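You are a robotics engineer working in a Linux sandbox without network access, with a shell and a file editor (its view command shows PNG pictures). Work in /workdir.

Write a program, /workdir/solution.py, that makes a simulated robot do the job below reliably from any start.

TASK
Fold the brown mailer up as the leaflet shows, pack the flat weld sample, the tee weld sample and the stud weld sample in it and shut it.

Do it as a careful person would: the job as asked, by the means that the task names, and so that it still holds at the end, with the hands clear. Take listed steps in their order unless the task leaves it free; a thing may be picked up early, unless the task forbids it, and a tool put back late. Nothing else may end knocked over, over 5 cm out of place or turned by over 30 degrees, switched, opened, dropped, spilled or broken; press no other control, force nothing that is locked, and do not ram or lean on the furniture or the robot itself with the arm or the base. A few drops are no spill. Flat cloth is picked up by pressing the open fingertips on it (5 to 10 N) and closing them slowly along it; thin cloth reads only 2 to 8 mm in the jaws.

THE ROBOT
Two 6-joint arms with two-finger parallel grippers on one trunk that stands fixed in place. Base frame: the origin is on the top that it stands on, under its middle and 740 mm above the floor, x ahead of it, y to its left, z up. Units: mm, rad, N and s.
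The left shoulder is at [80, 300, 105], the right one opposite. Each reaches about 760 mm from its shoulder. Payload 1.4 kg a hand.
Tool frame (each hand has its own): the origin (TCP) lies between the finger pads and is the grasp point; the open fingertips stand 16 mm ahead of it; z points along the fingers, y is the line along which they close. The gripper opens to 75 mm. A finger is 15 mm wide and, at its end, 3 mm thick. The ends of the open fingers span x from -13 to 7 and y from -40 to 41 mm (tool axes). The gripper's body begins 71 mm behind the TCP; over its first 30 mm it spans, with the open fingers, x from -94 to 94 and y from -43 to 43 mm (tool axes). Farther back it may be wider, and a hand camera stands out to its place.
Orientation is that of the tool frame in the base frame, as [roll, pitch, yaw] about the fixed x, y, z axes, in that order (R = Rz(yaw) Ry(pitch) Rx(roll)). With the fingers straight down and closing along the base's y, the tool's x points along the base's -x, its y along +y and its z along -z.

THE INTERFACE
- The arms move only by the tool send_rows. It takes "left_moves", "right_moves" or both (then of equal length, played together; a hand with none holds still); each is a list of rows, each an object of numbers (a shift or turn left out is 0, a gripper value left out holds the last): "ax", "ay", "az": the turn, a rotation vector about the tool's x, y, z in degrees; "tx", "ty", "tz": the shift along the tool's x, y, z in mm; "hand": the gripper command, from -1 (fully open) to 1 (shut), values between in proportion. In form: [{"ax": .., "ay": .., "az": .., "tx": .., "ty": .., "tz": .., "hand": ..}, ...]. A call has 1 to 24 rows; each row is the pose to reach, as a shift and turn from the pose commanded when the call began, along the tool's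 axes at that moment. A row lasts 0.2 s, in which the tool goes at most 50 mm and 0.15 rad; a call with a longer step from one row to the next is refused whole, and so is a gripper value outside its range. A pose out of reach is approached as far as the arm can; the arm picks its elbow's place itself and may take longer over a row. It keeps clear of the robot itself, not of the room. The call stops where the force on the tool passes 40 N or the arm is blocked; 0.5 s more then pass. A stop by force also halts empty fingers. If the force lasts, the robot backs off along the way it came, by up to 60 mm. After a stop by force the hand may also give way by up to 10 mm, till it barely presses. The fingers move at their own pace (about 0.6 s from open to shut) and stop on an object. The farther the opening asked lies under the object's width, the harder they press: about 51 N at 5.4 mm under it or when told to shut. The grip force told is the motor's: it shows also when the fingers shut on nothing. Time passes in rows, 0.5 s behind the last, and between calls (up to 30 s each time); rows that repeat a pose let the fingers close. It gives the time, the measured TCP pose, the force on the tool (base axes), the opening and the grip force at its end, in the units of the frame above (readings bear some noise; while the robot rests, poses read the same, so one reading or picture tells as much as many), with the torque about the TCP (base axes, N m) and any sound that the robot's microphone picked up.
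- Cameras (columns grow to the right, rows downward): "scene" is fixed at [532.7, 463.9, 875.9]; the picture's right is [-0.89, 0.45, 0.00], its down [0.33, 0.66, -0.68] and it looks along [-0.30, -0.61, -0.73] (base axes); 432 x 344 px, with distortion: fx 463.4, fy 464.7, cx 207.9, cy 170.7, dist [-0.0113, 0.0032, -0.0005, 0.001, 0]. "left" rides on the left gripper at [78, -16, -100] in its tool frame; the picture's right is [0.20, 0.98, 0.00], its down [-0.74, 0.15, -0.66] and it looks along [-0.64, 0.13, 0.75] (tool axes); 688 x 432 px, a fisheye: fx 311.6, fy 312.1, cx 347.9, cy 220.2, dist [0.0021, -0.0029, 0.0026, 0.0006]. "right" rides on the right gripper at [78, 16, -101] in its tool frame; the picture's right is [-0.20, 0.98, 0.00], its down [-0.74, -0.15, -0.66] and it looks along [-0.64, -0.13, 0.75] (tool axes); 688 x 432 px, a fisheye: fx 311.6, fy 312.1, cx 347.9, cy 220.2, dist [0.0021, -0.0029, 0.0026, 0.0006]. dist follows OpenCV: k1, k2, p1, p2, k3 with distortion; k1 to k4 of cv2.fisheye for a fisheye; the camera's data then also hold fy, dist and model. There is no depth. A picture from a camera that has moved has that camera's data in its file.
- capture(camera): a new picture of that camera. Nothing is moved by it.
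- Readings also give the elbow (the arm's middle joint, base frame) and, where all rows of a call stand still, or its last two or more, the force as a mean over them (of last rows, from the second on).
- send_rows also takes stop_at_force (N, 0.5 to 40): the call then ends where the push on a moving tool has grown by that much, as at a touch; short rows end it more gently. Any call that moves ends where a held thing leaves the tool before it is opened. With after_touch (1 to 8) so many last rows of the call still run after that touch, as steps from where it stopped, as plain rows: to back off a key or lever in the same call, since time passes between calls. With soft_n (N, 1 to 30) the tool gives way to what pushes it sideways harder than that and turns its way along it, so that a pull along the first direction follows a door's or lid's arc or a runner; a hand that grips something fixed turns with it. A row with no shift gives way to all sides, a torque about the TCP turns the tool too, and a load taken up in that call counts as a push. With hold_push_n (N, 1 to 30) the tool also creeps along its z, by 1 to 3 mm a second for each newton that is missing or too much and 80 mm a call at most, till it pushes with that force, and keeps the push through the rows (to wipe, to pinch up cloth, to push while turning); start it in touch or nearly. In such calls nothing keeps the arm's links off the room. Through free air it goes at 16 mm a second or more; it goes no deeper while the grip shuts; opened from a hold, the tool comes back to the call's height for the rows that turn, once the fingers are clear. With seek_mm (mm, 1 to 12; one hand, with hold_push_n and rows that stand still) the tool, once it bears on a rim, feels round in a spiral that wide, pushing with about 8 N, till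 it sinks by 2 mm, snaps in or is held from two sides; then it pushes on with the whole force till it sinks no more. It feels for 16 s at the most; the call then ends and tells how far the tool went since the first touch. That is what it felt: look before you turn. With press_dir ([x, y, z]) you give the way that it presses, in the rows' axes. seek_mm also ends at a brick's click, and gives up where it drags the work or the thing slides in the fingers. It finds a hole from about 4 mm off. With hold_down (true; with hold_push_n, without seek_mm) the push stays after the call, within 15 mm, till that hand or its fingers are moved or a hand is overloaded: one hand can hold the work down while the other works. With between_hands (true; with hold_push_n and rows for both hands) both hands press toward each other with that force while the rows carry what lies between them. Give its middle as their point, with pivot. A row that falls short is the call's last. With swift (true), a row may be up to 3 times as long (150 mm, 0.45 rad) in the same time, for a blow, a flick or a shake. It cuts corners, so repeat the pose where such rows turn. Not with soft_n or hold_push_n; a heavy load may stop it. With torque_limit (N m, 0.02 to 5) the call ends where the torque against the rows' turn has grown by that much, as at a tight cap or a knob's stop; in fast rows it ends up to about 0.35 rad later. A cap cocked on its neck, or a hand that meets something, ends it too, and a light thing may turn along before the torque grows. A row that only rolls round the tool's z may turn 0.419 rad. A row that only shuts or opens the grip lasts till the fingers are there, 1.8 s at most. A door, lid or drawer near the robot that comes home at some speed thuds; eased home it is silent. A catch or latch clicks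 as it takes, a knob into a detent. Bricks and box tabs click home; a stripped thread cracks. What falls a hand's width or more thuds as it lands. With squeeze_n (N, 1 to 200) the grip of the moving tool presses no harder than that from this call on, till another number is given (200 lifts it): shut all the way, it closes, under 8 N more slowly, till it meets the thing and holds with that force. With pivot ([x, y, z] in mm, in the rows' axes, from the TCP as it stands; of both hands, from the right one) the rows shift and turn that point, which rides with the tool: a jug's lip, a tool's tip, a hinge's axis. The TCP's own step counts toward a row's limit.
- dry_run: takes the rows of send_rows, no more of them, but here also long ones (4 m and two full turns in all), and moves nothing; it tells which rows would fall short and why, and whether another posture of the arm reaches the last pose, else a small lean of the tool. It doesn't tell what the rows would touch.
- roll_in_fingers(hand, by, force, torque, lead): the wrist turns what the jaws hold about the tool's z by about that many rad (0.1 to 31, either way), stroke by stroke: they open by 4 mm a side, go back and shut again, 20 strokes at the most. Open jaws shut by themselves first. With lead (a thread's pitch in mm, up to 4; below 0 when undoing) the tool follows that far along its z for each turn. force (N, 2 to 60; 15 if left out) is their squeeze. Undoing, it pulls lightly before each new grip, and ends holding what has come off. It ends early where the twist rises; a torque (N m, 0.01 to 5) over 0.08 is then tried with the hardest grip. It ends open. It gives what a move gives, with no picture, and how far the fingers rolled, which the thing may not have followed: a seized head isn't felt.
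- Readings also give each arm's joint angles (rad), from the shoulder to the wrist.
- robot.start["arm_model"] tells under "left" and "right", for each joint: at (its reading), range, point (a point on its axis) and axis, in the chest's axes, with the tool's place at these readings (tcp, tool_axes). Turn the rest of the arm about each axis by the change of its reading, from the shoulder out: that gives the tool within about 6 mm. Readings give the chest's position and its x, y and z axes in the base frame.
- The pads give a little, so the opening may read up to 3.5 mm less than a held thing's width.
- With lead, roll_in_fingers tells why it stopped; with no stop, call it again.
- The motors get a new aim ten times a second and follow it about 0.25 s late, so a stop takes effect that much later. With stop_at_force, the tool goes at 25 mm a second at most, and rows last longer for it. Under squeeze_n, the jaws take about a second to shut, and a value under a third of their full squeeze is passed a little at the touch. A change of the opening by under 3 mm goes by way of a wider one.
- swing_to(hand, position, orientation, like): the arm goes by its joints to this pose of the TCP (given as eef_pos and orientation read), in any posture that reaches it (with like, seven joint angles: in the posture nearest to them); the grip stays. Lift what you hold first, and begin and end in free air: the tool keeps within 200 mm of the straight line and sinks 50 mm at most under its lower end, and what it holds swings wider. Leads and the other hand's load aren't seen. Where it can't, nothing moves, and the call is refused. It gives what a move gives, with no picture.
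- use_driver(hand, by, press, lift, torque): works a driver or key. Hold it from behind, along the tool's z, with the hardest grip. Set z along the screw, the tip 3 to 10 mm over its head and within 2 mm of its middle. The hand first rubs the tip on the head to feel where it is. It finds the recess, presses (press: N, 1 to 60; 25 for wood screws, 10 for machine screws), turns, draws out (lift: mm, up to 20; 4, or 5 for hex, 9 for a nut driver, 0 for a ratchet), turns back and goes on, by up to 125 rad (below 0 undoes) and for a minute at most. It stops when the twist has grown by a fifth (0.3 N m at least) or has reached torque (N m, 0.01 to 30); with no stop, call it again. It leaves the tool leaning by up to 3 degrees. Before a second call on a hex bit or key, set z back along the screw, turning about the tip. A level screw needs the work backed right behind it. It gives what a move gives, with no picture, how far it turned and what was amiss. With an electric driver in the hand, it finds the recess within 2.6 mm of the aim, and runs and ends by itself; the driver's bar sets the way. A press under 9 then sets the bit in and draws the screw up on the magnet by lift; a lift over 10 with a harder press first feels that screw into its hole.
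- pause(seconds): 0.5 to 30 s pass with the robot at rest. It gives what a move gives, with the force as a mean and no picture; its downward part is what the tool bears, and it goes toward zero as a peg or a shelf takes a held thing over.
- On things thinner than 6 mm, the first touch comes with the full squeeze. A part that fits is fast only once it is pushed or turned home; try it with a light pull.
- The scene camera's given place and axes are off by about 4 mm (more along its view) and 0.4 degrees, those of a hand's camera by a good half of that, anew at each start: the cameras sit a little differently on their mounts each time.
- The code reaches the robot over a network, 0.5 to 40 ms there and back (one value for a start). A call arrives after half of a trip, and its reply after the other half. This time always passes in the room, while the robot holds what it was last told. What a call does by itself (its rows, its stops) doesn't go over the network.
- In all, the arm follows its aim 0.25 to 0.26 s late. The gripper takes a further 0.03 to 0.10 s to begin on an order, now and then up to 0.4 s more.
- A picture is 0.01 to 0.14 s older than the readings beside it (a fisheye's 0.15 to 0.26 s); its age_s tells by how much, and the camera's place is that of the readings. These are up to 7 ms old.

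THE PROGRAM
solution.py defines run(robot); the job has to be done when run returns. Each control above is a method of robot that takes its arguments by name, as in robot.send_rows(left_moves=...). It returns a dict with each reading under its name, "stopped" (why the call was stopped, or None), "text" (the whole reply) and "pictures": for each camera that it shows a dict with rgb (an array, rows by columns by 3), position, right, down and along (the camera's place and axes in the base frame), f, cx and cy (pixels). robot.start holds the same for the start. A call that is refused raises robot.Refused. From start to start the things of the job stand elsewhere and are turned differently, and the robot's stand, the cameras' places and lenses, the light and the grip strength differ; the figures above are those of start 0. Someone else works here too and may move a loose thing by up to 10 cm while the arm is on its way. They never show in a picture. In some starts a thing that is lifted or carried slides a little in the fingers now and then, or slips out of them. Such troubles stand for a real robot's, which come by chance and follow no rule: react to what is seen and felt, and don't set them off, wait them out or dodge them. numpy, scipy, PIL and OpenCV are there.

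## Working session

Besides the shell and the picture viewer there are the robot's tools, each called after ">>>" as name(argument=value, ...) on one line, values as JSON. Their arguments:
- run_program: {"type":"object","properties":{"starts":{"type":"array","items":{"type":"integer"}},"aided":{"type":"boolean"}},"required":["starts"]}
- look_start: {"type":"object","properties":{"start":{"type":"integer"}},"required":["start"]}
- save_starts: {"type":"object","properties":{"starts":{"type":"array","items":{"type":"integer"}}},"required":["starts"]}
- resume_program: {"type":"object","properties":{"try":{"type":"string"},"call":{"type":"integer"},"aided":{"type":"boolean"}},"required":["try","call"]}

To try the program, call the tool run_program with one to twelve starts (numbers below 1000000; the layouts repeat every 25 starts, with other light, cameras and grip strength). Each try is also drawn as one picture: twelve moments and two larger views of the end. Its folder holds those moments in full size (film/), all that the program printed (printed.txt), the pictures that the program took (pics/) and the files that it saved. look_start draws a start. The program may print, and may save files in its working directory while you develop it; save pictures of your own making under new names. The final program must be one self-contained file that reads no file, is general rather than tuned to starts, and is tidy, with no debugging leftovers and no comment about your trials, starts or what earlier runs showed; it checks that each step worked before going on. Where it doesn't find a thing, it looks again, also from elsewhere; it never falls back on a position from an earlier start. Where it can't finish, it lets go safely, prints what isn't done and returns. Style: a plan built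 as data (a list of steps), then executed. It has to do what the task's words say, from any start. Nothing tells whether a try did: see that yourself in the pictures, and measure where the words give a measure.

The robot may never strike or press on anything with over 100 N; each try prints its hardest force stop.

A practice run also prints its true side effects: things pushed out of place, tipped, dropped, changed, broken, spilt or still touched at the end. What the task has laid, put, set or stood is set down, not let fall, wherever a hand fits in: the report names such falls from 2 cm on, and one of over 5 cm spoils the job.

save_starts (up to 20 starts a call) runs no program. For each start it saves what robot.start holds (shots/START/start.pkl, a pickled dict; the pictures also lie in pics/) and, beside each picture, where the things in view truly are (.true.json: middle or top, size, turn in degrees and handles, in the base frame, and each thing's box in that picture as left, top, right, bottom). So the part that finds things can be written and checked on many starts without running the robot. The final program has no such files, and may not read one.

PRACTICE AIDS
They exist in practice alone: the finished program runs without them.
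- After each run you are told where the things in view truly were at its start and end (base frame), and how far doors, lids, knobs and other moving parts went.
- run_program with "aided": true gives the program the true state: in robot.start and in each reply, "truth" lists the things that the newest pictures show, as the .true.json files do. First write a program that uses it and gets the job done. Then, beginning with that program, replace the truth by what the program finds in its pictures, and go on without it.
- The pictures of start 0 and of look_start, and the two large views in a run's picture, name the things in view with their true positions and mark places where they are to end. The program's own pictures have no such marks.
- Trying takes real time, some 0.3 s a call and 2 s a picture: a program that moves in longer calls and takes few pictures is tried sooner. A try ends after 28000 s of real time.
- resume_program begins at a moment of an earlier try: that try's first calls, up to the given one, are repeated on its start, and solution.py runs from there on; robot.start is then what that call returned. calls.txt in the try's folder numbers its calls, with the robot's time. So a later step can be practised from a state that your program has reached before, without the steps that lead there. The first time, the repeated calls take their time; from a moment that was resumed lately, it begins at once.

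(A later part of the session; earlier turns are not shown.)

```bash
cd /workdir; sed -n '420,530p' src/g_job.py; cat src/h_pack.py src/i_shut.py src/y_plan.py
```

```text
        rig.travel(hand, shift(*(22 * out)) @ on_ridge(mailer, side, outer, top, inner, 38), 0, over=135)
        rig.settle(hand)
        rig.move(hand, [on_ridge(mailer, side, a, top, inner, 38) for a in np.linspace(outer, 90, 5)], mm=10, rest=1)
        rig.settle(hand)
        for top, tilt, down, inward in ((2, 30, 6, 2), (7, 24, 12, 5), (25, 20, 16, 7), (45, 16, 16, 7),
                                        (65, 12, 14, 5), (85, 9, 14, 3)):
            tip = on_ridge(mailer, side, 90, top, 90 - tilt - top, tilt)
            rig.move(hand, [tip], push=-inward * out - down * UP, degrees=4, rest=1)
        rig.wait(8)
        rig.move(hand, [shift(z=10) @ tip, shift(*(30 * out + 60 * UP)) @ tip])
        self.eyes.expect("outer" + side, 52, 5)
        self.eyes.loosen(["back ear" + side, "front ear" + side], 3)
        self.eyes.expect("top" + side, 46, 6)
        self.eyes.loosen(["inner" + side], 5)
        self.eyes.disturb(2, 1)
        self.see(hand)

    def roll_in(self, hand, side):
        """Closes the jaws over a side, which rolls its inner wall in."""
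        rig, mailer = self.rig, self.mailer
        out = mailer.crease("outer" + side)[:3, 0]
        outer, bend = mailer.angles["outer" + side], mailer.angles["top" + side] + mailer.angles["inner" + side]
        lifting = [over_side(mailer, side, *angles) for angles in np.linspace((outer, bend), (89, 92), 3)]
        rig.travel(hand, shift(*(12 * out + 15 * UP)) @ lifting[0][0], lifting[0][1], over=135)
        rig.settle(hand)
        closing = [over_side(mailer, side, 90, bend, np.interp(bend, (125, 160), (34, 50)))
                   for bend in np.linspace(98, 180, 13)]
        rig.move(hand, *zip(*lifting), mm=10, rest=1)
        rig.move(hand, *zip(*closing), rest=1)
        if not 6 < rig.grip(hand, 0) < 14:
            raise Trouble("the side hasn't rolled in")
        rig.wait(5)
        for name, angle in (("outer", 90), ("top", 78), ("inner", 102), ("back ear", 90), ("front ear", 90)):
            self.eyes.expect(name + side, angle, 2)
        self.eyes.disturb(3, 2)

    def pinch_side(self, hand, side, depth):
        """Grips a rolled side from above."""
        self.take_hold(hand, lambda: over_side(self.mailer, side, 90, 180, depth)[0], 34, "side", 3 * CARD, over=110)

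    def hold_side(self, hand, side, goal):
        """Takes the mailer to a place by a rolled side and holds it down there."""
        rig, arm = self.rig, self.rig.arms[hand]
        self.pinch_side(hand, side, 42)
        places = path(self.mailer.place, goal)
        hold = inverse(places[0]) @ arm.goal
        rig.make_way(hand, [place @ hold for place in places], self.swept(places))
        before = arm.tip()
        rig.move(hand, [shift(z=1.5) @ place @ hold for place in places], mm=22, degrees=5)
        rig.move(hand, [places[-1] @ hold], push=-14 * UP, rest=1)
        self.eyes.carried(arm.tip() @ inverse(before), 2, 1)
        self.eyes.tell_arms()

    def seat(self, hand, side):
        """Bears down on a rolled side with the closed fingertips, so that its tab goes into the slot."""
        rig, out = self.rig, int(side + "1") * AHEAD
        spot = pose(82 * out + (0, -8, 63), 0.03 * out - UP, -out)
        rig.make_way(hand, [self.mailer.frame @ spot])
        rig.travel(hand, shift(z=20) @ self.mailer.frame @ spot, 0, over=110)
        rig.settle(hand)
        rig.move(hand, [shift(z=4) @ self.mailer.frame @ spot], mm=8)
        for force in (10, 18, 26):
            rig.move(hand, [self.mailer.frame @ spot], push=-force * UP, mm=2, rest=2)
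        rig.rise(hand, 100)
        for name, angle in (("top", 88), ("inner", 92)):
            self.eyes.expect(name + side, angle, 2)

    def rolled(self, side):
        return self.mailer.angles["outer" + side] > 84 and self.mailer.angles["inner" + side] > 85

    def fold_side(self, hand, side):
        """Stands a side up against the ears, rolls its inner wall in and presses it down till its tab clicks."""
        rig, holder = self.rig, other(hand)
        rig.sounds.clear()
        if not self.rolled(side):
            if self.rolled(OPPOSITE[side]):
                self.hold_side(holder, OPPOSITE[side], FOR_SECOND_SIDE)
            else:
                self.drag(FOR_FIRST_SIDE)
                self.hold_back(holder, OPPOSITE[side])
            if self.mailer.angles["outer" + side] < 30:
                self.hoist(hand, side)
            if self.mailer.angles["top" + side] < 30:
                self.press_ridge(hand, side)
            self.roll_in(hand, side)
            self.let_go(holder)
            self.let_go(hand)
            self.eyes.expect("back", 83, 3)
            self.see(hand)
        for attempt in range(3):
            if attempt:
                self.pinch_side(hand, side, 50)
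                self.let_go(hand)
            self.seat(hand, side)
            self.see(hand)
            if "click" in rig.sounds:
                return
        print("The %s hand heard no click from its side's tab." % hand)

    def swept(self, places):
        """The points that the mailer's tall parts pass, as spheres."""
        tall = apply(inverse(self.mailer.frame), [point for point in outline(self.mailer) if point[2] > 40])[::4]
        return np.vstack([np.c_[apply(place, tall), np.zeros(len(tall))] for place in places])

    def find_sample(self, name):
        """Where a sample lies on the table. Looks around for it if that isn't known."""
        eyes, lookouts = self.eyes, self.look_around()
        while eyes.sample(name) is None:
            hand = next(lookouts, None)
            if not hand:
                raise Trouble("the %s sample isn't to be seen" % name)
            eyes.glance(hand)
            eyes.note_table()
        return eyes.sample(name)

    def reach(self, hand, place):
        return np.hypot(*(place[:2] - self.rig.arms[hand].foot[:2]))

    def pick(self, hand, name):
        """Grips a sample from above and lifts it. Gives the fingertips' pose in the sample's frame."""
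        rig, eyes, arm, (across, weight, along) = self.rig, self.eyes, self.rig.arms[hand], SAMPLES[name]

        def grasp(tilt):
            tip = planar(*eyes.sample(name)) @ pose((along, 0, 4), -UP, AHEAD)
            tip = turn(np.cross(tip[:3, 3] - arm.foot, UP), tilt, tip[:3, 3]) @ tip
            return shift(z=abs(tip[2, 1]) * (across / 2 + 6)) @ tip

        for _ in range(4):
            place = self.find_sample(name)
            least = max(0, 0.2 * (self.reach(hand, place) - 420))
            _, tilt, flip = rig.choose({tilt: [grasp(tilt)] for tilt in (least, least + 6, -8, -15)}, [hand], (), 60)
            hover = grasp(tilt) @ flip @ shift(z=-70)
            rig.make_way(hand, [grasp(tilt) @ flip])
            rig.travel(hand, hover, across + 34)
            eyes.glance(hand)
            fit, seen = eyes.samples_in(eyes.plan(place, 220, 5)).get(name, (0, None))
            eyes.sightings[name] = [(1, seen)] if fit > 0.55 else []
            if fit > 0.55 and max(np.hypot(*np.subtract(seen, place)[:2]), abs(wrap(seen[2] - place[2], 180))) < 20:
                break
        else:
            raise Trouble("the %s sample isn't where it was seen" % name)
        flip = min((np.eye(4), HALF_TURN), key=lambda flip: apart(grasp(tilt) @ flip, hover)[1])
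        tip = self.picked_at = grasp(tilt) @ flip
        rig.move(hand, [tip @ shift(z=-28)], rest=1)
        rig.settle(hand)
        rig.move(hand, [tip], mm=12, rest=1)
        rig.grip(hand, 0)
        self.check_grip(hand, name)
        arm.load = np.array([(x, 0, 11, 16) for x in (-36, -12, 12, 36)], float)
        rig.move(hand, [tip @ shift(z=-20)], push=weight * UP, mm=10)
        fingers = tip[:3, 2] @ planar(*seen)[:3, :3] * (1, 0, 1)
        return pose((along, 0, 4), fingers, flip[0, 0] * AHEAD)

    def check_grip(self, hand, name):
        arm = self.rig.arms[hand]
        if abs(arm.width - SAMPLES[name][0] + 1) > 3.5:
            arm.load = POLE[:0]
            self.eyes.sightings[name] = []
            raise Trouble("the %s sample isn't in the %s hand" % (name, hand))

    def set_down(self, hand, name, goal):
        """Lowers the sample in a hand till the fingertips are at a pose, and lets go of it."""
        rig, (across, weight, _) = self.rig, SAMPLES[name]
        self.check_grip(hand, name)
        rig.settle(hand)
        rig.move(hand, [goal @ shift(z=-10)], push=weight * UP, mm=14, rest=1)
        rig.settle(hand)
        self.check_grip(hand, name)
        rig.move(hand, [goal], mm=3, rest=2)
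        rig.arms[hand].load = POLE[:0]
        rig.grip(hand, across + 8)
        rig.move(hand, [goal @ shift(z=-25), goal @ shift(z=-85)], mm=14)

    def in_the_way(self, points):
        """Which points of the table the hands or the flat blank will pass over while it is folded."""
        taken = np.linalg.norm(points[..., :2] - FOR_FLAPS[:2], axis=-1) < 250
        for place in path(self.mailer.place, FOR_FLAPS) + path(FOR_FLAPS, FOR_FIRST_SIDE):
            flat = apply(inverse(place), points)[..., :2]
            for hull in HULLS.values():
                taken |= (flat @ hull[:, :2].T + hull[:, 2]).max(-1) < 32
        return taken

    def free_spot(self, name, place):
        """A hand that reaches a sample, and a place for it on bare table and out of the way; or None."""
        rig, eyes, options = self.rig, self.eyes, []
        known = [footprint(k, eyes.sample(k)) for k in SAMPLES if k != name and eyes.sample(k) is not None]
        nearest = min(self.reach(hand, place) for hand in HANDS)
        for hand in (hand for hand in HANDS if self.reach(hand, place) <= max(nearest, 530)):
            x, y, _ = rig.arms[hand].foot
            spots = np.array([(x + reach * cosd(bearing), y + reach * sind(bearing), bearing + yaw)
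                              for reach in range(170, 380, 15) for bearing in range(-90, 91, 5) for yaw in (0, 90)])
            points = np.array([footprint(name, spot) for spot in spots])
            room = eyes.free(points).min(1)
            for others in known:
                room = np.minimum(room, np.linalg.norm(points[:, :, None] - others, axis=3).min((1, 2)) - 22)
            cost = (0.02 * np.linalg.norm(spots[:, :2] - place[:2], axis=1) + 0.1 * max(0, self.reach(hand, place) - 420)
                    + 0.04 * np.abs(np.hypot(spots[:, 0] - x, spots[:, 1] - y) - 270) - np.minimum(room, 26)
                    - 0.06 * np.linalg.norm(spots[:, :2] - FOR_FLAPS[:2], axis=1).clip(0, 400))
            usable = (room > 12) & ~self.in_the_way(points).any(1)
            options += [(price, hand, tuple(spot)) for price, spot in zip(cost[usable], spots[usable])]
        for _, hand, spot in sorted(options)[:40]:
            tip = planar(*spot) @ pose(4 * UP, -UP, AHEAD)
            if max(rig.room(hand, [tip @ flip], (), 60) for flip in (np.eye(4), HALF_TURN)) > 15:
                return hand, spot
        return None

    def clear_away(self, name):
        """Sets a sample aside if it lies where the mailer is to be folded, or nearly out of reach."""
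        rig, eyes, lookouts = self.rig, self.eyes, self.look_around()
        place = self.find_sample(name)
        if not self.in_the_way(footprint(name, place)).any() and min(self.reach(hand, place) for hand in HANDS) < 440:
            return
        while not self.free_spot(name, place):
            hand = next(lookouts, None)
            if not hand:
                raise Trouble("there is no free place for the %s sample" % name)
            eyes.glance(hand)
            eyes.note_table()
        hand, spot = self.free_spot(name, place)
        hold = self.pick(hand, name)
        spot = max((np.add(spot, (0, 0, half)) for half in (0, 180)),
                   key=lambda spot: rig.room(hand, [planar(*spot) @ hold], (), 60))
        rig.make_way(hand, [planar(*spot) @ hold])
        rig.travel(hand, shift(z=40) @ planar(*spot) @ hold, over=48, push=SAMPLES[name][1] * UP)
        self.set_down(hand, name, planar(*spot) @ hold)
        eyes.sightings[name] = [(1, tuple(spot))]
        eyes.disturb(2, 1)

    def pack(self, name, x, y, roll):
        """Lays a sample on the mailer's floor, x toward the hand that brought the tee or brings this one."""
        rig, eyes = self.rig, self.eyes
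        self.drag(FOR_PACKING, 18)
        hand = min(HANDS, key=lambda hand: self.reach(hand, self.find_sample(name)))
        side = rig.arms[hand].side
        x *= np.sign(eyes.packed["tee"][0]) if "tee" in eyes.packed else side
        hold = self.pick(hand, name)
        hold = turn(UP, 180 * (hold[0, 0] * side < 0)) @ hold

        def goal():
            return self.mailer.frame @ shift(x, y - 15, CARD) @ turn(AHEAD, roll) @ shift(y=15) @ hold

        rig.make_way(hand, [goal()])
        self.approach(hand, lambda: goal() @ shift(z=-85), over=100, push=SAMPLES[name][1] * UP)
        self.set_down(hand, name, goal())
        eyes.sightings[name] = []
        self.see(hand)
        if eyes.sample_inside(name) is None:
            print("The %s sample was set down in the mailer, but the picture doesn't show it clearly." % name)
        eyes.packed[name] = (x, y, 0) if eyes.sample_inside(name) is None else eyes.sample_inside(name)

    def fold_tuck(self, hand, side):
        """Grips the upright tuck flap from the side and rolls it over till its crease has set."""
        rig, sign = self.rig, -int(side + "1")

        def hold(angle=None):
            mailer = self.mailer.but({} if angle is None else {"tuck": angle, "lid": -angle / 11})
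            return mailer.flap("tuck") @ pose((36, 54 * sign, 0), (-sind(12), -sign * cosd(12), 0), np.array([-1.0, 0, 0]))

        if self.mailer.angles["tuck"] > 62:
            return
        self.drag(FOR_TUCK)
        self.take_hold(hand, hold, 50, "tuck flap", blind=True)
        rig.move(hand, [hold(angle) for angle in np.linspace(self.mailer.angles["tuck"], 140, 8)[1:]], degrees=7.7)
        rig.wait(14)
        if not rig.arms[hand].gripping:
            raise Trouble("the tuck flap has slipped from the %s hand" % hand)
        rig.move(hand, [hold(angle) for angle in np.linspace(140, 84, 4)[1:]], degrees=7.7, rest=1)
        rig.grip(hand, 30)
        rig.move(hand, [hold(84) @ shift(z=-70)])
        self.eyes.expect("tuck", 77)
        self.eyes.loosen(["lid"], 5)
        self.eyes.disturb(4, 2)
        self.eyes.look("scene")

    def fold_wing(self, hand, side):
        """Folds a wing in, far enough for it to pass inside the side wall."""
        if self.mailer.angles["wing" + side] > 86.5:
            return
        self.hold_front(other(hand), FOR_PACKING)
        for _ in range(3):
            self.curl_wing(hand, side)
            if self.mailer.angles["wing" + side] > 86.5:
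                break
        self.let_go(other(hand))
        if self.mailer.angles["wing" + side] < 82:
            raise Trouble("the wing doesn't stay in")

    def curl_wing(self, hand, side):
        """Curls a wing far round between the jaws and holds it till its crease has set. The lid gives way to that."""
        rig, name, sign = self.rig, "wing" + side, int(side + "1")
        first = min(self.mailer.angles[name], 80) - 16

        def at(angle, given=1):
            given *= np.interp(angle, (45, 90), (1, 0.35))
            crease = between(self.mailer.crease(name), self.mailer.but({"back": 91, "lid": 5}).crease(name), given)
            return curl(crease @ shift(y=-13 * sign), angle, np.interp(angle, (50, 90), (38, 33)), -38 * sign, -1,
                        np.interp(angle, (120, 147), (22, 0)))

        rig.make_way(hand, [at(angle)[0] for angle in (0, 90, 146)])
        self.approach(hand, lambda: at(first, 0)[0] @ shift(z=-50), at(first)[1], over=130)
        rig.move(hand, [at(first, 0)[0] @ shift(z=-36)], rest=1)
        rig.settle(hand)
        rig.move(hand, [at(first, 0)[0]], mm=15)
        for angles in ((0, 10, 20), (32, 44, 56), (68, 80, 90, 100)):
            if angles[0] > first:
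                push = 3.5 * self.mailer.but({name: angles[-1]}).flap(name)[:3, 2]
                rig.move(hand, *zip(*map(at, angles)), push=push, mm=10, rest=1)
        rig.move(hand, *zip(*map(at, (112, 124, 136, 147, 154, 160))), mm=10, rest=1)
        rig.wait(14)
        rig.move(hand, *zip(*map(at, (130, 110, 90, 70))), mm=12)
        rig.move(hand, [at(70)[0] @ shift(z=-60)])
        self.eyes.expect(name, 70, 20)
        self.eyes.loosen(["lid", "back"], 4.1)
        self.eyes.disturb(4, 2)
        self.see(hand)

    def shut(self, hand, side):
        """Curls the tuck flap over, brings the lid down with it between the jaws and presses the lid home."""
        rig, sign = self.rig, int(side + "1")

        def curling():
            back, lid, tuck = (self.mailer.angles[name] for name in ("back", "lid", "tuck"))
            return [over_lid(self.mailer, sign, back, *angles, 33)
                    for angles in np.linspace((lid, min(tuck, 100) - 9), (min(lid, 44), 114), 6)]

        if self.mailer.angles["lid"] > 80:
            return
        self.drag(FOR_LID, 18)
        rig.make_way(hand, [tip for tip, _ in curling()[::5]])
        self.approach(hand, lambda: curling()[0][0] @ shift(z=-40), curling()[0][1], over=curling()[0][0][2, 3] + 25)
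        rig.settle(hand)
        rig.move(hand, *zip(*curling()), mm=12, rest=1)
        first = np.clip(self.mailer.angles["lid"], 6, 44)
        down = [over_lid(self.mailer, sign, 90, lid, 114, np.interp(lid, (44, 71), (33, 18)))
                for lid in np.linspace(first, 71, 9)]
        for part in (down[:3], down[3:6], down[6:]):
            rig.move(hand, *zip(*part), push=-4 * UP, mm=10, rest=1)
        rig.settle(hand)
        tip, width = down[-1]
        lid = self.mailer.but({"back": 90, "lid": 71}).flap("lid")
        finger = apply(inverse(lid), tip[:3, 3] + width / 2 * self.mailer.frame[:3, 1])
        home = [rigid(tip[:3, :3], apply(lid @ fold(angle - 71), finger) - 37 * self.mailer.frame[:3, 1])
                for angle in (74, 79, 84, 90)]
        rig.move(hand, home, 74, push=-8 * UP, mm=6, rest=1)
        rig.move(hand, home[-1:], push=-10 * UP, rest=1)
        rig.wait(15)
        rig.rise(hand, 130)
        self.eyes.expect("back", 91, 1)
        self.eyes.expect("lid", 70, 22)
        self.eyes.expect("tuck", 85, 15)
        self.eyes.disturb(4, 2)
        self.see(hand)
        if self.mailer.angles["lid"] < 80:
            raise Trouble("the lid has sprung open")


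# ---------------------------------------------------------------- the plan

# (what is done, the creases that may be anywhere if it fails, the action, its values)
PLAN = [
    ("find the mailer", [], Job.find_mailer),
    ("aim the right hand", [], Job.survey, "right"),
    ("aim the left hand", [], Job.survey, "left"),
    ("clear the flat sample away", [], Job.clear_away, "flat"),
    ("clear the tee sample away", [], Job.clear_away, "tee"),
    ("clear the stud sample away", [], Job.clear_away, "stud"),
    ("raise the front wall", ["front"], Job.raise_flap, "front", 55),
    ("square the front wall", ["front"], Job.raise_flap, "front", 80, FOR_FLAPS),
    ("raise the first side's edge", ["inner+"], Job.raise_flap, "inner+", 32, FOR_FLAPS),
    ("raise the second side's edge", ["inner-"], Job.raise_flap, "inner-", 32, FOR_FLAPS),
    ("fold the first back ear", ["back ear+"], Job.raise_flap, "back ear+", 82, FOR_FLAPS),
    ("fold the second back ear", ["back ear-"], Job.raise_flap, "back ear-", 82, FOR_FLAPS),
    ("fold the first front ear", ["front ear+"], Job.fold_ear, "left", "+"),
    ("fold the second front ear", ["front ear-"], Job.fold_ear, "right", "-"),
    ("fold the back wall and one side", ["back", "outer-", "top-", "inner-"], Job.fold_side, "left", "-"),
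    ("fold the other side", ["outer+", "top+", "inner+"], Job.fold_side, "right", "+"),
    ("pack the flat sample", [], Job.pack, "flat", 10, 31, 20),
    ("pack the tee sample", [], Job.pack, "tee", 41, -16, 0),
    ("pack the stud sample", [], Job.pack, "stud", -22, -16, 0),
    ("fold the tuck flap", ["lid", "tuck"], Job.fold_tuck, "left", "-"),
    ("fold the first wing", ["wing-"], Job.fold_wing, "left", "-"),
    ("fold the second wing", ["wing+"], Job.fold_wing, "right", "+"),
    ("shut the lid", ["lid", "tuck"], Job.shut, "right", "+"),
]
ATTEMPTS = 4


def carry_out(job, what, loose, action, *values):
    """Does a step, if need be several times. Gives whether it worked."""
    for attempt in range(ATTEMPTS):
        try:
            if attempt:
                job.recover(loose)
            action(job, *values)
            return True
        except (Trouble, job.rig.robot.Refused) as trouble:
            print("Trying to %s: %s." % (what, trouble))
    return False


def run(robot):
    job = Job(robot)
    for index, step in enumerate(PLAN):
        if not carry_out(job, *step):
            for hand in HANDS:
                with suppress(Trouble, robot.Refused):
                    job.let_go(hand)
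            print("Not done: " + "; ".join(step[0] for step in PLAN[index:]) + ".")
            return
    print("The mailer is folded, packed and shut.")
```

```bash
cd /workdir; cat src/c_arm.py src/d_rig.py src/e_view.py
```

```text
# ---------------------------------------------------------------- the arms
# All hand poses are those of the point between the fingertips, with the tool's axes.

JOINTS = [0, 1, 3, 4, 5, 6]
FINGERTIP = shift(1.5, 0, 16)
HALF_TURN = turn(UP, 180)
STRAIGHT_ELBOW = 0.45
STIFFNESS = np.array([300, 450, 450, 11, 12, 11.0])  # N m / rad, of the joints' servos
FLEX = np.array([0, 0.5, 0, 10, 10, 10]) / 1000  # rad / N m, unseen by the motors
POLE = np.array([(0, 0, 20, 50), (0, 0, 60, 40)] + [(0, 0, z, 20) for z in range(100, 600, 30)], float)


def hand_spheres(width, side):
    """The hand as spheres (x, y, z, radius) in the tool frame."""
    spheres = [(-80, 0, -102, 15), (10, 4 * side, -118, 8), (35, 8 * side, -113, 8), (58, 12 * side, -108, 8),
               (81, 16 * side, -103, 16)]
    spheres += [(-44, 0, z, 31) for z in (-110, -140, -172)] + [(x, 0, -76, 18) for x in (-5, -42, -78)]
    for sign in (-1, 1):
        spheres += [(x, sign * max(32, width / 2 + 20), -74, 17) for x in (-5, -42, -78)]
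        spheres += [(x, sign * (width / 2 + r - 2), z, r) for x, z, r in (
            (4, 13, 3), (-2, 13, 3), (3, 5, 4), (-7, 5, 4), (2, -7, 6), (-15, -7, 6), (0, -24, 9), (-26, -24, 9),
            (-3, -45, 13), (-28, -45, 13), (-50, -50, 11))]
    return np.array(spheres, float)


def clearance(a, b):
    return (np.linalg.norm(a[:, None, :3] - b[None, :, :3], axis=2) - a[:, None, 3] - b[None, :, 3]).min()


class Arm:
    """One arm's kinematics, with the errors of its joints and its footing that the pictures have shown."""

    def __init__(self, start, name):
        model, chest = start["arm_model"][name], np.array(start["chest position"])
        self.name, self.side = name, 1 if name == "right" else -1
        self.home = np.array(model["at"])[JOINTS]
        self.range = np.array(model["range"])[JOINTS]
        self.range[2, 0] = STRAIGHT_ELBOW
        self.points = np.array(model["point"])[JOINTS] + chest
        self.axes = np.array([unit(axis) for axis in np.array(model["axis"])[JOINTS]])
        u, _, v = np.linalg.svd(np.array(model["tool_axes"]).T)
        self.tool = rigid(u @ v, np.array(model["tcp"]) + chest)
        self.foot = self.points[0] * (1, 1, 0)
        self.offsets, self.footing = np.zeros(6), np.eye(4)
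        self.trim, self.load = np.zeros(6), POLE[:0]
        self.joints = self.home
        self.read(start)
        self.commanded, self.goal = self.tcp, self.tip()

    def read(self, reply):
        name = self.name
        self.tcp = rigid(Rotation.from_euler("xyz", reply[name + "_orientation"]).as_matrix(),
                         reply[name + "_eef_pos"])
        self.joints = self.solve(self.tcp, np.array(reply[name + "_joint angles"])[JOINTS])[0]
        self.width = reply[name + "_width"]
        self.gripping = self.width > 1 and reply[name + "_finger_force"] > 3
        self.force = np.array(reply[name + "_contact_force"])

    def chain(self, q):
        """The tool frame, and each joint's point and axis."""
        matrix, offset, points, axes = np.eye(3), np.zeros(3), [], []
        for point, axis, angle in zip(self.points, self.axes, q - self.home):
            points.append(matrix @ point + offset)
            axes.append(matrix @ axis)
            matrix = matrix @ rotation(axis * angle)
            offset = points[-1] - matrix @ point
        return rigid(matrix, offset) @ self.tool, np.array(points), np.array(axes)

    def solve(self, tcp, q, slack=0.4, stiff=200):
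        """Joint angles near q, and up to some slack past their ends, for a tool frame; and the error left."""
        low, high = self.range[:, 0] - slack, self.range[:, 1] + slack
        low[2] = self.range[2, 0]
        for _ in range(60):
            now, points, axes = self.chain(q)
            error = np.r_[tcp[:3, 3] - now[:3, 3], stiff * turn_of(tcp[:3, :3] @ now[:3, :3].T)]
            jacobian = np.vstack([np.cross(axes, now[:3, 3] - points).T, stiff * axes.T])
            free = np.ones(6, bool)
            for _ in range(2):
                step = (jacobian * free).T @ np.linalg.solve(jacobian * free @ jacobian.T + 9 * np.eye(6), error)
                free &= ~((q <= low) & (step < 0) | (q >= high) & (step > 0))
            if np.abs(step).max() < 1e-4:
                break
            q = np.clip(q + step * min(1, 0.4 / np.abs(step).max()), low, high)
        return q, error

    def within(self, q):
        return np.clip(q, self.range[:, 0] + 0.012, self.range[:, 1] - 0.012)

    def sag(self, q):
        """How far the links' weight bends the joints beyond their readings."""
        tcp, points, axes = self.chain(q)
        masses = ((1.3, points[1:3].mean(0), 2), (1.0, points[2:4].mean(0), 3), (0.45, points[3:5].mean(0), 4),
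                  (0.4, points[5], 5), (0.8, apply(tcp, (-35, 0, -80)), 6))
        torque = np.zeros(6)
        for mass, middle, n in masses:
            torque[:n] -= 9.81e-3 * mass * np.cross(axes[:n], middle - points[:n])[:, 2]
        return FLEX * torque

    def tip(self, q=None):
        """Where the fingertips truly are at these readings."""
        q = self.joints if q is None else q
        return self.footing @ self.chain(q + self.offsets + self.sag(q))[0] @ FINGERTIP

    def readings_for(self, tip):
        """The readings at which the fingertips are at a pose, and the room left to the joints' ends."""
        tcp, q = inverse(self.footing) @ tip @ inverse(FINGERTIP), self.home.copy()
        away = tcp[:3, 3] - 200 * tcp[:3, 2] - self.points[0]
        q[0] = self.axes[0, 2] * np.arctan2(away[1], away[0])
        now, _, axes = self.chain(q)
        q[5] = np.clip(turn_of(tcp[:3, :3] @ now[:3, :3].T) @ axes[5], -2, 2)
        q, error = self.solve(tcp, q)
        q = q - self.offsets - self.sag(q)
        return q, min(*(q - self.range[:, 0]), *(self.range[:, 1] - q), 0.5 - np.linalg.norm(error) / 2)

    def nearest(self, tip, q):
        """Readings near q for a pose, the hand leaning where a joint is at its end; and how far they miss it."""
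        bend = self.offsets + self.sag(q)
        true = copy(self)
        true.home, true.tool = self.home - bend, self.tool @ FINGERTIP
        q, error = true.solve(inverse(self.footing) @ tip, self.within(q), -0.012, 15)
        return q, np.linalg.norm(error[:3])

    def lean_for(self, q, point, force):
        """How far the command has to lead the joints for the hand to push with a force at a point."""
        _, points, axes = self.chain(q)
        return np.cross(axes, point - points) @ force / 1000 / STIFFNESS

    def spheres(self, q=None, width=None):
        """The whole arm as spheres."""
        tcp, points, axes = self.chain((self.joints if q is None else q) + self.offsets)
        tcp, points = self.footing @ tcp, apply(self.footing, points)
        hand = np.vstack([self.load, hand_spheres(self.width if width is None else width, self.side)])
        motor = axes[4] * np.sign((points[4] - points[5]) @ axes[4])
        wrist = points[4] - motor * ((points[4] - points[5]) @ motor)
        links = [(*(wrist + 55 * motor), 34), (*(wrist + 82 * motor), 34), (*points[3], 46),
                 (*((points[3] + wrist + 50 * motor) / 2), 36), (*points[2], 48)]
        links += [(*(points[2] + (points[3] - points[2]) * part), 38) for part in (0.2, 0.4, 0.6, 0.8)]
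        links += [(*(points[1] + (points[2] - points[1]) * part), 36) for part in (0.8, 0.6, 0.4, 0.2)]
        links += [(*points[1], 48), (*points[0][:2], 40, 45)]
        return np.vstack([np.c_[apply(tcp, hand[:, :3]), hand[:, 3]], links])

# ---------------------------------------------------------------- moving

ROW_MM, ROW_DEGREES = 42, 7.5
GIVE = 0.12  # mm / N, of the links and pads
NO_PUSH = np.zeros(3)
OVER = 90  # mm, the height at which the fingertips pass over the work


def other(hand):
    return HANDS[hand == "left"]


class Rig:
    """Moves the fingertips to poses in the base frame."""

    def __init__(self, robot):
        self.robot = robot
        self.arms = {hand: Arm(robot.start, hand) for hand in HANDS}
        self.push = dict.fromkeys(HANDS, NO_PUSH)
        self.sounds = []
        self.mailer = Mailer()
        self.random = np.random.default_rng(0)

    def take(self, reply):
        for arm in self.arms.values():
            arm.read(reply)
        self.sounds += re.findall(r"\w+", str(reply.get("heard", "")))
        return reply

    def spheres(self):
        return np.vstack([POLE] + [arm.spheres() for arm in self.arms.values()])

    def send(self, hand, frames, widths=None, **options):
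        """Plays tool frames, one a row, with one opening or one for each. Gives why that ended early, or None."""
        arm = self.arms[hand]
        rows = []
        for before, frame, width in zip([arm.commanded] + frames, frames, np.broadcast_to(widths, len(frames))):
            mm, degrees = apart(before, frame)
            n = int(max(mm / 48, degrees / 8.3)) + 1
            rows += [(between(before, frame, (i + 1) / n), width) for i in range(n)]
        for first in range(0, len(rows), 24):
            moves = []
            for frame, width in rows[first:first + 24]:
                step = inverse(arm.commanded) @ frame
                values = np.r_[step[:3, 3], np.degrees(turn_of(step[:3, :3]))]
                moves.append(dict(zip(("tx", "ty", "tz", "ax", "ay", "az"), values.tolist())))
                if width is not None:
                    moves[-1]["hand"] = float(1 - np.clip(width, 0, 75) / 37.5)
            reply = self.take(self.robot.send_rows(**{hand + "_moves": moves}, **options))
            arm.commanded = frame
            stop = reply["stopped"] or next((str(value) for key, value in reply.items() if "reach" in key), None)
            if reply["stopped"]:
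                self.resume(other(hand))
            if stop and "left the tool" in stop and not len(arm.load):
                arm.commanded = arm.tcp
                done = first + int(re.search(r"row (\d+)", stop).group(1)) - 1
                return self.send(hand, *map(list, zip(*rows[done:])), **options)
            if stop:
                arm.commanded, arm.goal, arm.trim, self.push[hand] = arm.tcp, arm.tip(), np.zeros(6), NO_PUSH
                return stop
        return None

    def resume(self, hand):
        """A stop also ends the other hand's push, so that is taken up again."""
        arm, push = self.arms[hand], self.push[hand]
        arm.commanded, self.push[hand] = arm.tcp, NO_PUSH
        if push.any():
            self.move(hand, [arm.goal], push=push)

    def command(self, hand, tip, push, near):
        """The joint command for the fingertips to be at a pose and push with a force."""
        arm = self.arms[hand]
        q, miss = arm.nearest(shift(*(GIVE * push)) @ tip, near)
        if miss > 15:
            raise Trouble("a pose is out of the %s arm's reach" % hand)
        return arm.within(q + arm.trim + arm.lean_for(q, tip[:3, 3], push))

    def move(self, hand, tips, widths=None, push=NO_PUSH, mm=30, degrees=6, rest=0, **options):
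        """Goes in straight lines through poses; the push is reached at the first of them."""
        arm = self.arms[hand]
        rows, q, push = [], arm.joints, np.asarray(push, float)
        for tip, width in zip(tips, np.broadcast_to(widths, len(tips))):
            distance, angle = apart(arm.goal, tip)
            n = int(max(distance / mm, angle / degrees, np.linalg.norm(push - self.push[hand]) / 7)) + 1
            for part in np.arange(1, n + 1) / n:
                q = self.command(hand, between(arm.goal, tip, part), self.push[hand] * (1 - part) + push * part, q)
                rows.append((arm.chain(q)[0], width))
            arm.goal, self.push[hand] = tip, push
        return self.send(hand, *map(list, zip(*rows, *rows[-1:] * rest)), **options)

    def grip(self, hand, width, squeeze=200):
        """Works the jaws where the hand stands. Gives the opening."""
        arm = self.arms[hand]
        self.send(hand, [arm.commanded] * 2, width, squeeze_n=squeeze)
        return arm.width

    def settle(self, hand, mm=2):
        """Leads the command until the soft joints have the fingertips at their goal."""
        arm = self.arms[hand]
        for _ in range(3):
            error = arm.nearest(arm.goal, arm.joints)[0] - arm.joints
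            if max(apart(arm.tip(), arm.tip(arm.joints + error))) < mm:
                break
            arm.trim = np.clip(arm.trim + 0.75 * error, -0.08, 0.08)
            self.move(hand, [arm.goal], push=self.push[hand], rest=1)

    def rise(self, hand, height, width=None):
        """Straight up till the fingertips have that height."""
        arm = self.arms[hand]
        if self.push[hand].any():
            self.move(hand, [shift(z=8) @ arm.goal])
        arm.trim = np.zeros(6)
        if arm.goal[2, 3] < height - 8:
            self.move(hand, [shift(z=height - arm.goal[2, 3]) @ arm.goal], width)

    def margin(self, hand, q, width, others=POLE, touched=()):
        """The room left in a posture: to other things, the arm's own root, the table, the stand's rear and the mailer."""
        spheres = self.arms[hand].spheres(q, width)
        return min(clearance(spheres, others), clearance(spheres[:-13], spheres[-5:]) - 15,
                   10 + min(z - radius for _, _, z, radius in spheres[:-1] if radius > 14),
                   80 + min(x - radius + 0.35 * z for x, _, z, radius in spheres[:-2]),
                   *self.mailer.distances(spheres, touched).values())

    def route(self, hand, last, over, width):
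        """Joint angles, one set a row, on a clear way to a posture that keeps the fingertips above a height."""
        arm = self.arms[hand]
        first = arm.solve(arm.commanded, arm.joints)[0]
        others = np.vstack([POLE, self.arms[other(hand)].spheres()])
        floor = min(over, arm.tip(first)[2, 3], arm.tip(last)[2, 3])

        ends = [(q, self.margin(hand, q, width, others) - 2) for q in (first, last)]

        def margin(q):
            wanted = min(22, *(room + 30 * np.abs(q - end)[:3].max() for end, room in ends))
            return min(self.margin(hand, q, width, others), arm.tip(q)[2, 3] - floor + 35) - wanted

        def rows(a, b):
            tips = [arm.tip(q) for q in np.linspace(a, b, 5)]
            mm, degrees = 4 * np.max(list(map(apart, tips, tips[1:])), 0)
            return list(np.linspace(a, b, int(max(mm / ROW_MM, degrees / ROW_DEGREES)) + 2)[1:])

        if all(margin(q) > 0 for q in rows(first, last)):
            return rows(first, last)
        along = np.linspace(first, last, 5)
        vias = [arm.nearest(shift(*(unit(arm.tip(q)[:3, 3] * (1, 1, 0) - arm.foot) * out + up * UP))
                            @ arm.tip(q), q)[0] for q in along for out, up in ((-120, 30), (-60, 30), (0, 60), (80, 40))]
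        vias += list(arm.within(np.repeat(along, 20, 0) + self.random.normal(0, (0.25, 0.3, 0.35, 0.3, 0.3, 0.3), (100, 6))))
        for enough in (0, -8, -16):
            nodes = np.array([first, last] + [q for q in vias if margin(q) > enough + 3])
            lengths = np.linalg.norm((nodes[:, None] - nodes) * (1, 1, 1, 0.5, 0.5, 0.3), axis=2) ** 1.2 + 0.1
            clear = set()
            for _ in range(150):
                before, way = dijkstra(lengths, indices=1, return_predecessors=True)[1], [0]
                while before[way[-1]] >= 0:
                    way.append(before[way[-1]])
                if way[-1] != 1:
                    break
                for a, b in zip(way, way[1:]):
                    if (a, b) not in clear and not all(margin(q) > enough for q in rows(nodes[a], nodes[b])):
                        lengths[a, b] = lengths[b, a] = 0
                        break
                    clear.add((a, b))
                else:
                    return [q for a, b in zip(way, way[1:]) for q in rows(nodes[a], nodes[b])]
        raise Trouble("there is no clear way for the %s hand" % hand)

    def travel(self, hand, tip, width=None, over=OVER, push=NO_PUSH):
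        """Goes by the joints to a pose, with the fingertips kept above the work on the way."""
        arm = self.arms[hand]
        for extra in (0, 30, 60):
            self.rise(hand, over + extra)
            arm.trim, self.push[hand] = np.zeros(6), NO_PUSH
            last = arm.nearest(shift(z=max(0, over - tip[2, 3])) @ tip, arm.readings_for(tip)[0])[0]
            way = self.route(hand, last, over + extra, max(arm.width, width or 0))
            arm.goal = arm.tip(last)
            stop = self.send(hand, [arm.chain(q)[0] for q in way], width, squeeze_n=200)
            if not stop or apart(arm.tip(), arm.tip(last))[0] < 25:
                break
        else:
            raise Trouble("the %s hand was stopped on its way: %s" % (hand, stop))
        if apart(arm.goal, tip)[0] > 1 or push.any():
            self.move(hand, [tip], push=push)

    def make_way(self, hand, tips, swept=POLE[:0]):
        """Swings the other arm aside, as far as these poses and further swept spheres need it."""
        arm, idle = self.arms[hand], self.arms[other(hand)]
        needed = [arm.within(arm.readings_for(tip)[0]) for tip in tips]
        needed += [arm.joints + (needed[0] - arm.joints) * part for part in (0.33, 0.67)]
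        taken = np.vstack([arm.spheres(q, 75) for q in needed] + [swept])
        if clearance(idle.spheres()[:-5], taken) > 70 or self.push[idle.name].any():
            return
        for degrees in range(5, 90, 16):
            out = apply(turn(UP, -degrees * idle.side), (1, 0, 0))
            aside = pose(idle.foot + 270 * out + 140 * UP, 0.2 * out - UP, -out)
            if clearance(idle.spheres(idle.readings_for(aside)[0])[:-5], taken) > 80:
                break
        self.travel(idle.name, aside, over=130)

    def wait(self, seconds):
        self.take(self.robot.pause(seconds=seconds))

    def room(self, hand, tips, touched=HINGES, width=20):
        """How well an arm can take these poses: the least margin of its joints (rad / 100) and to obstacles (mm)."""
        arm, least, before = self.arms[hand], np.inf, None
        fixed = np.vstack([POLE, [(*self.arms[other(hand)].points[0][:2], z, 72) for z in (50, 110, 170)]])
        for tip in tips:
            q, room = arm.readings_for(tip)
            if room < -0.3 or before is not None and np.abs(q - before).max() > 2.6:
                return -99
            least, before = min(least, 100 * room + 4, self.margin(hand, q, width, fixed, touched)), q
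        return least

    def choose(self, ways, hands=HANDS, touched=HINGES, width=20):
        """From ways, which map keys to poses, the better ones first: a hand, a key and the hand's way round."""
        tried = []
        for key, tips in ways.items():
            tried += [(self.room(hand, [tip @ flip for tip in tips], touched, width), hand, key, flip)
                      for hand in hands for flip in (np.eye(4), HALF_TURN)]
            room, *best = max(tried, key=lambda option: option[0])
            if room > 12:
                break
        if room < -8:
            raise Trouble("neither arm has room for this step")
        return best

# ---------------------------------------------------------------- pictures

class View:
    """A picture, its lens and the spheres that may block it. Points are given in the camera's axes: right, down, along."""

    def __init__(self, picture, blockers=POLE):
        self.blockers = blockers
        self.rgb = picture["rgb"].astype(np.float32)
        self.focus = np.array([picture["f"], picture["fy"]])
        self.middle = np.array([picture["cx"], picture["cy"]])
        self.bend, self.fisheye = picture["dist"], picture["model"] == "fisheye"
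        axes = np.array([picture["right"], picture["down"], picture["along"]]).T
        u, _, v = np.linalg.svd(axes)
        self.given = rigid(u @ v, picture["position"])
        self.grey = self.rgb.mean(2)
        self.level = np.log(self.grey + 6)
        self.slopes = {}
        self.smooth = cv2.GaussianBlur(self.rgb, (0, 0), 0.7)
        red, _, blue = self.smooth[self.grey > 40].T
        self.warm = np.percentile((red - blue) / (red + blue + 20), 88)
        warmth = cv2.GaussianBlur(3 * self.rgb[..., 0] - 2 * self.rgb[..., 2], (0, 0), 1)
        dark = (warmth < 0.68 * np.percentile(self.grey, 70)).astype(np.uint8)
        dark = cv2.morphologyEx(dark, cv2.MORPH_OPEN, np.ones((9, 9) if self.fisheye else (4, 4), np.uint8))
        self.usable = 1 - cv2.dilate(dark, np.ones((9, 9), np.uint8)).astype(np.float32)

    def pixels(self, points):
        x, y, z = np.moveaxis(points, -1, 0)
        k = self.bend
        if self.fisheye:
            off = np.hypot(x, y) + 1e-9
            angle = np.arctan2(off, z)
            square = np.minimum(angle ** 2, 2)
            scale = angle * (1 + square * (k[0] + square * (k[1] + square * (k[2] + square * k[3])))) / off
            u, v = x * scale, y * scale
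        else:
            x, y = x / np.maximum(z, 1), y / np.maximum(z, 1)
            square = np.minimum(x * x + y * y, 2)
            scale = 1 + square * (k[0] + square * (k[1] + square * k[4]))
            u = x * scale + 2 * k[2] * x * y + k[3] * (square + 2 * x * x)
            v = y * scale + k[2] * (square + 2 * y * y) + 2 * k[3] * x * y
        return np.stack([u, v], -1) * self.focus + self.middle

    @staticmethod
    def sample(image, pixels):
        """An image's values at pixels, zero outside it."""
        flat = pixels.reshape(-1, 2).astype(np.float32)
        grid = np.resize(flat, (len(flat) // 512 + 1, 512, 2))
        values = cv2.remap(image, grid, None, cv2.INTER_LINEAR).reshape(-1, *image.shape[2:])
        return values[:len(flat)].reshape(*pixels.shape[:-1], *image.shape[2:])

    def slope(self, pixels, normals, blur):
        """The step in log brightness at pixels, across lines with these normals."""
        if blur not in self.slopes:
            smooth = cv2.GaussianBlur(self.level, (0, 0), blur)
            self.slopes[blur] = np.dstack(np.gradient(smooth)[::-1]) * 2.5 * np.hypot(blur, 1)
        return (self.sample(self.slopes[blur], pixels) * normals).sum(-1)

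    def fingertip(self, near):
        """The pixel of the fingertip's end near a pixel, or None where it doesn't stand out."""
        left, top = np.round(near - 20).astype(int)
        patch = cv2.resize(cv2.GaussianBlur(self.grey, (0, 0), 0.7)[top:top + 41, left:left + 41], None, fx=4, fy=4)
        finger, behind = np.percentile(patch[110:], 8), np.median(patch[:80])
        _, labels, sizes, _ = cv2.connectedComponentsWithStats((patch < (finger + behind) / 2).astype(np.uint8))
        if behind < 1.5 * finger or len(sizes) < 2:
            return None
        rows, columns = np.nonzero(labels == 1 + sizes[1:, cv2.CC_STAT_AREA].argmax())
        end = rows < rows.min() + 12
        if rows.min() < 8 or np.ptp(columns[end]) > 56:
            return None
        return (np.array([columns[end].mean(), rows.min()]) - 1.5) / 4 + (left, top)
```

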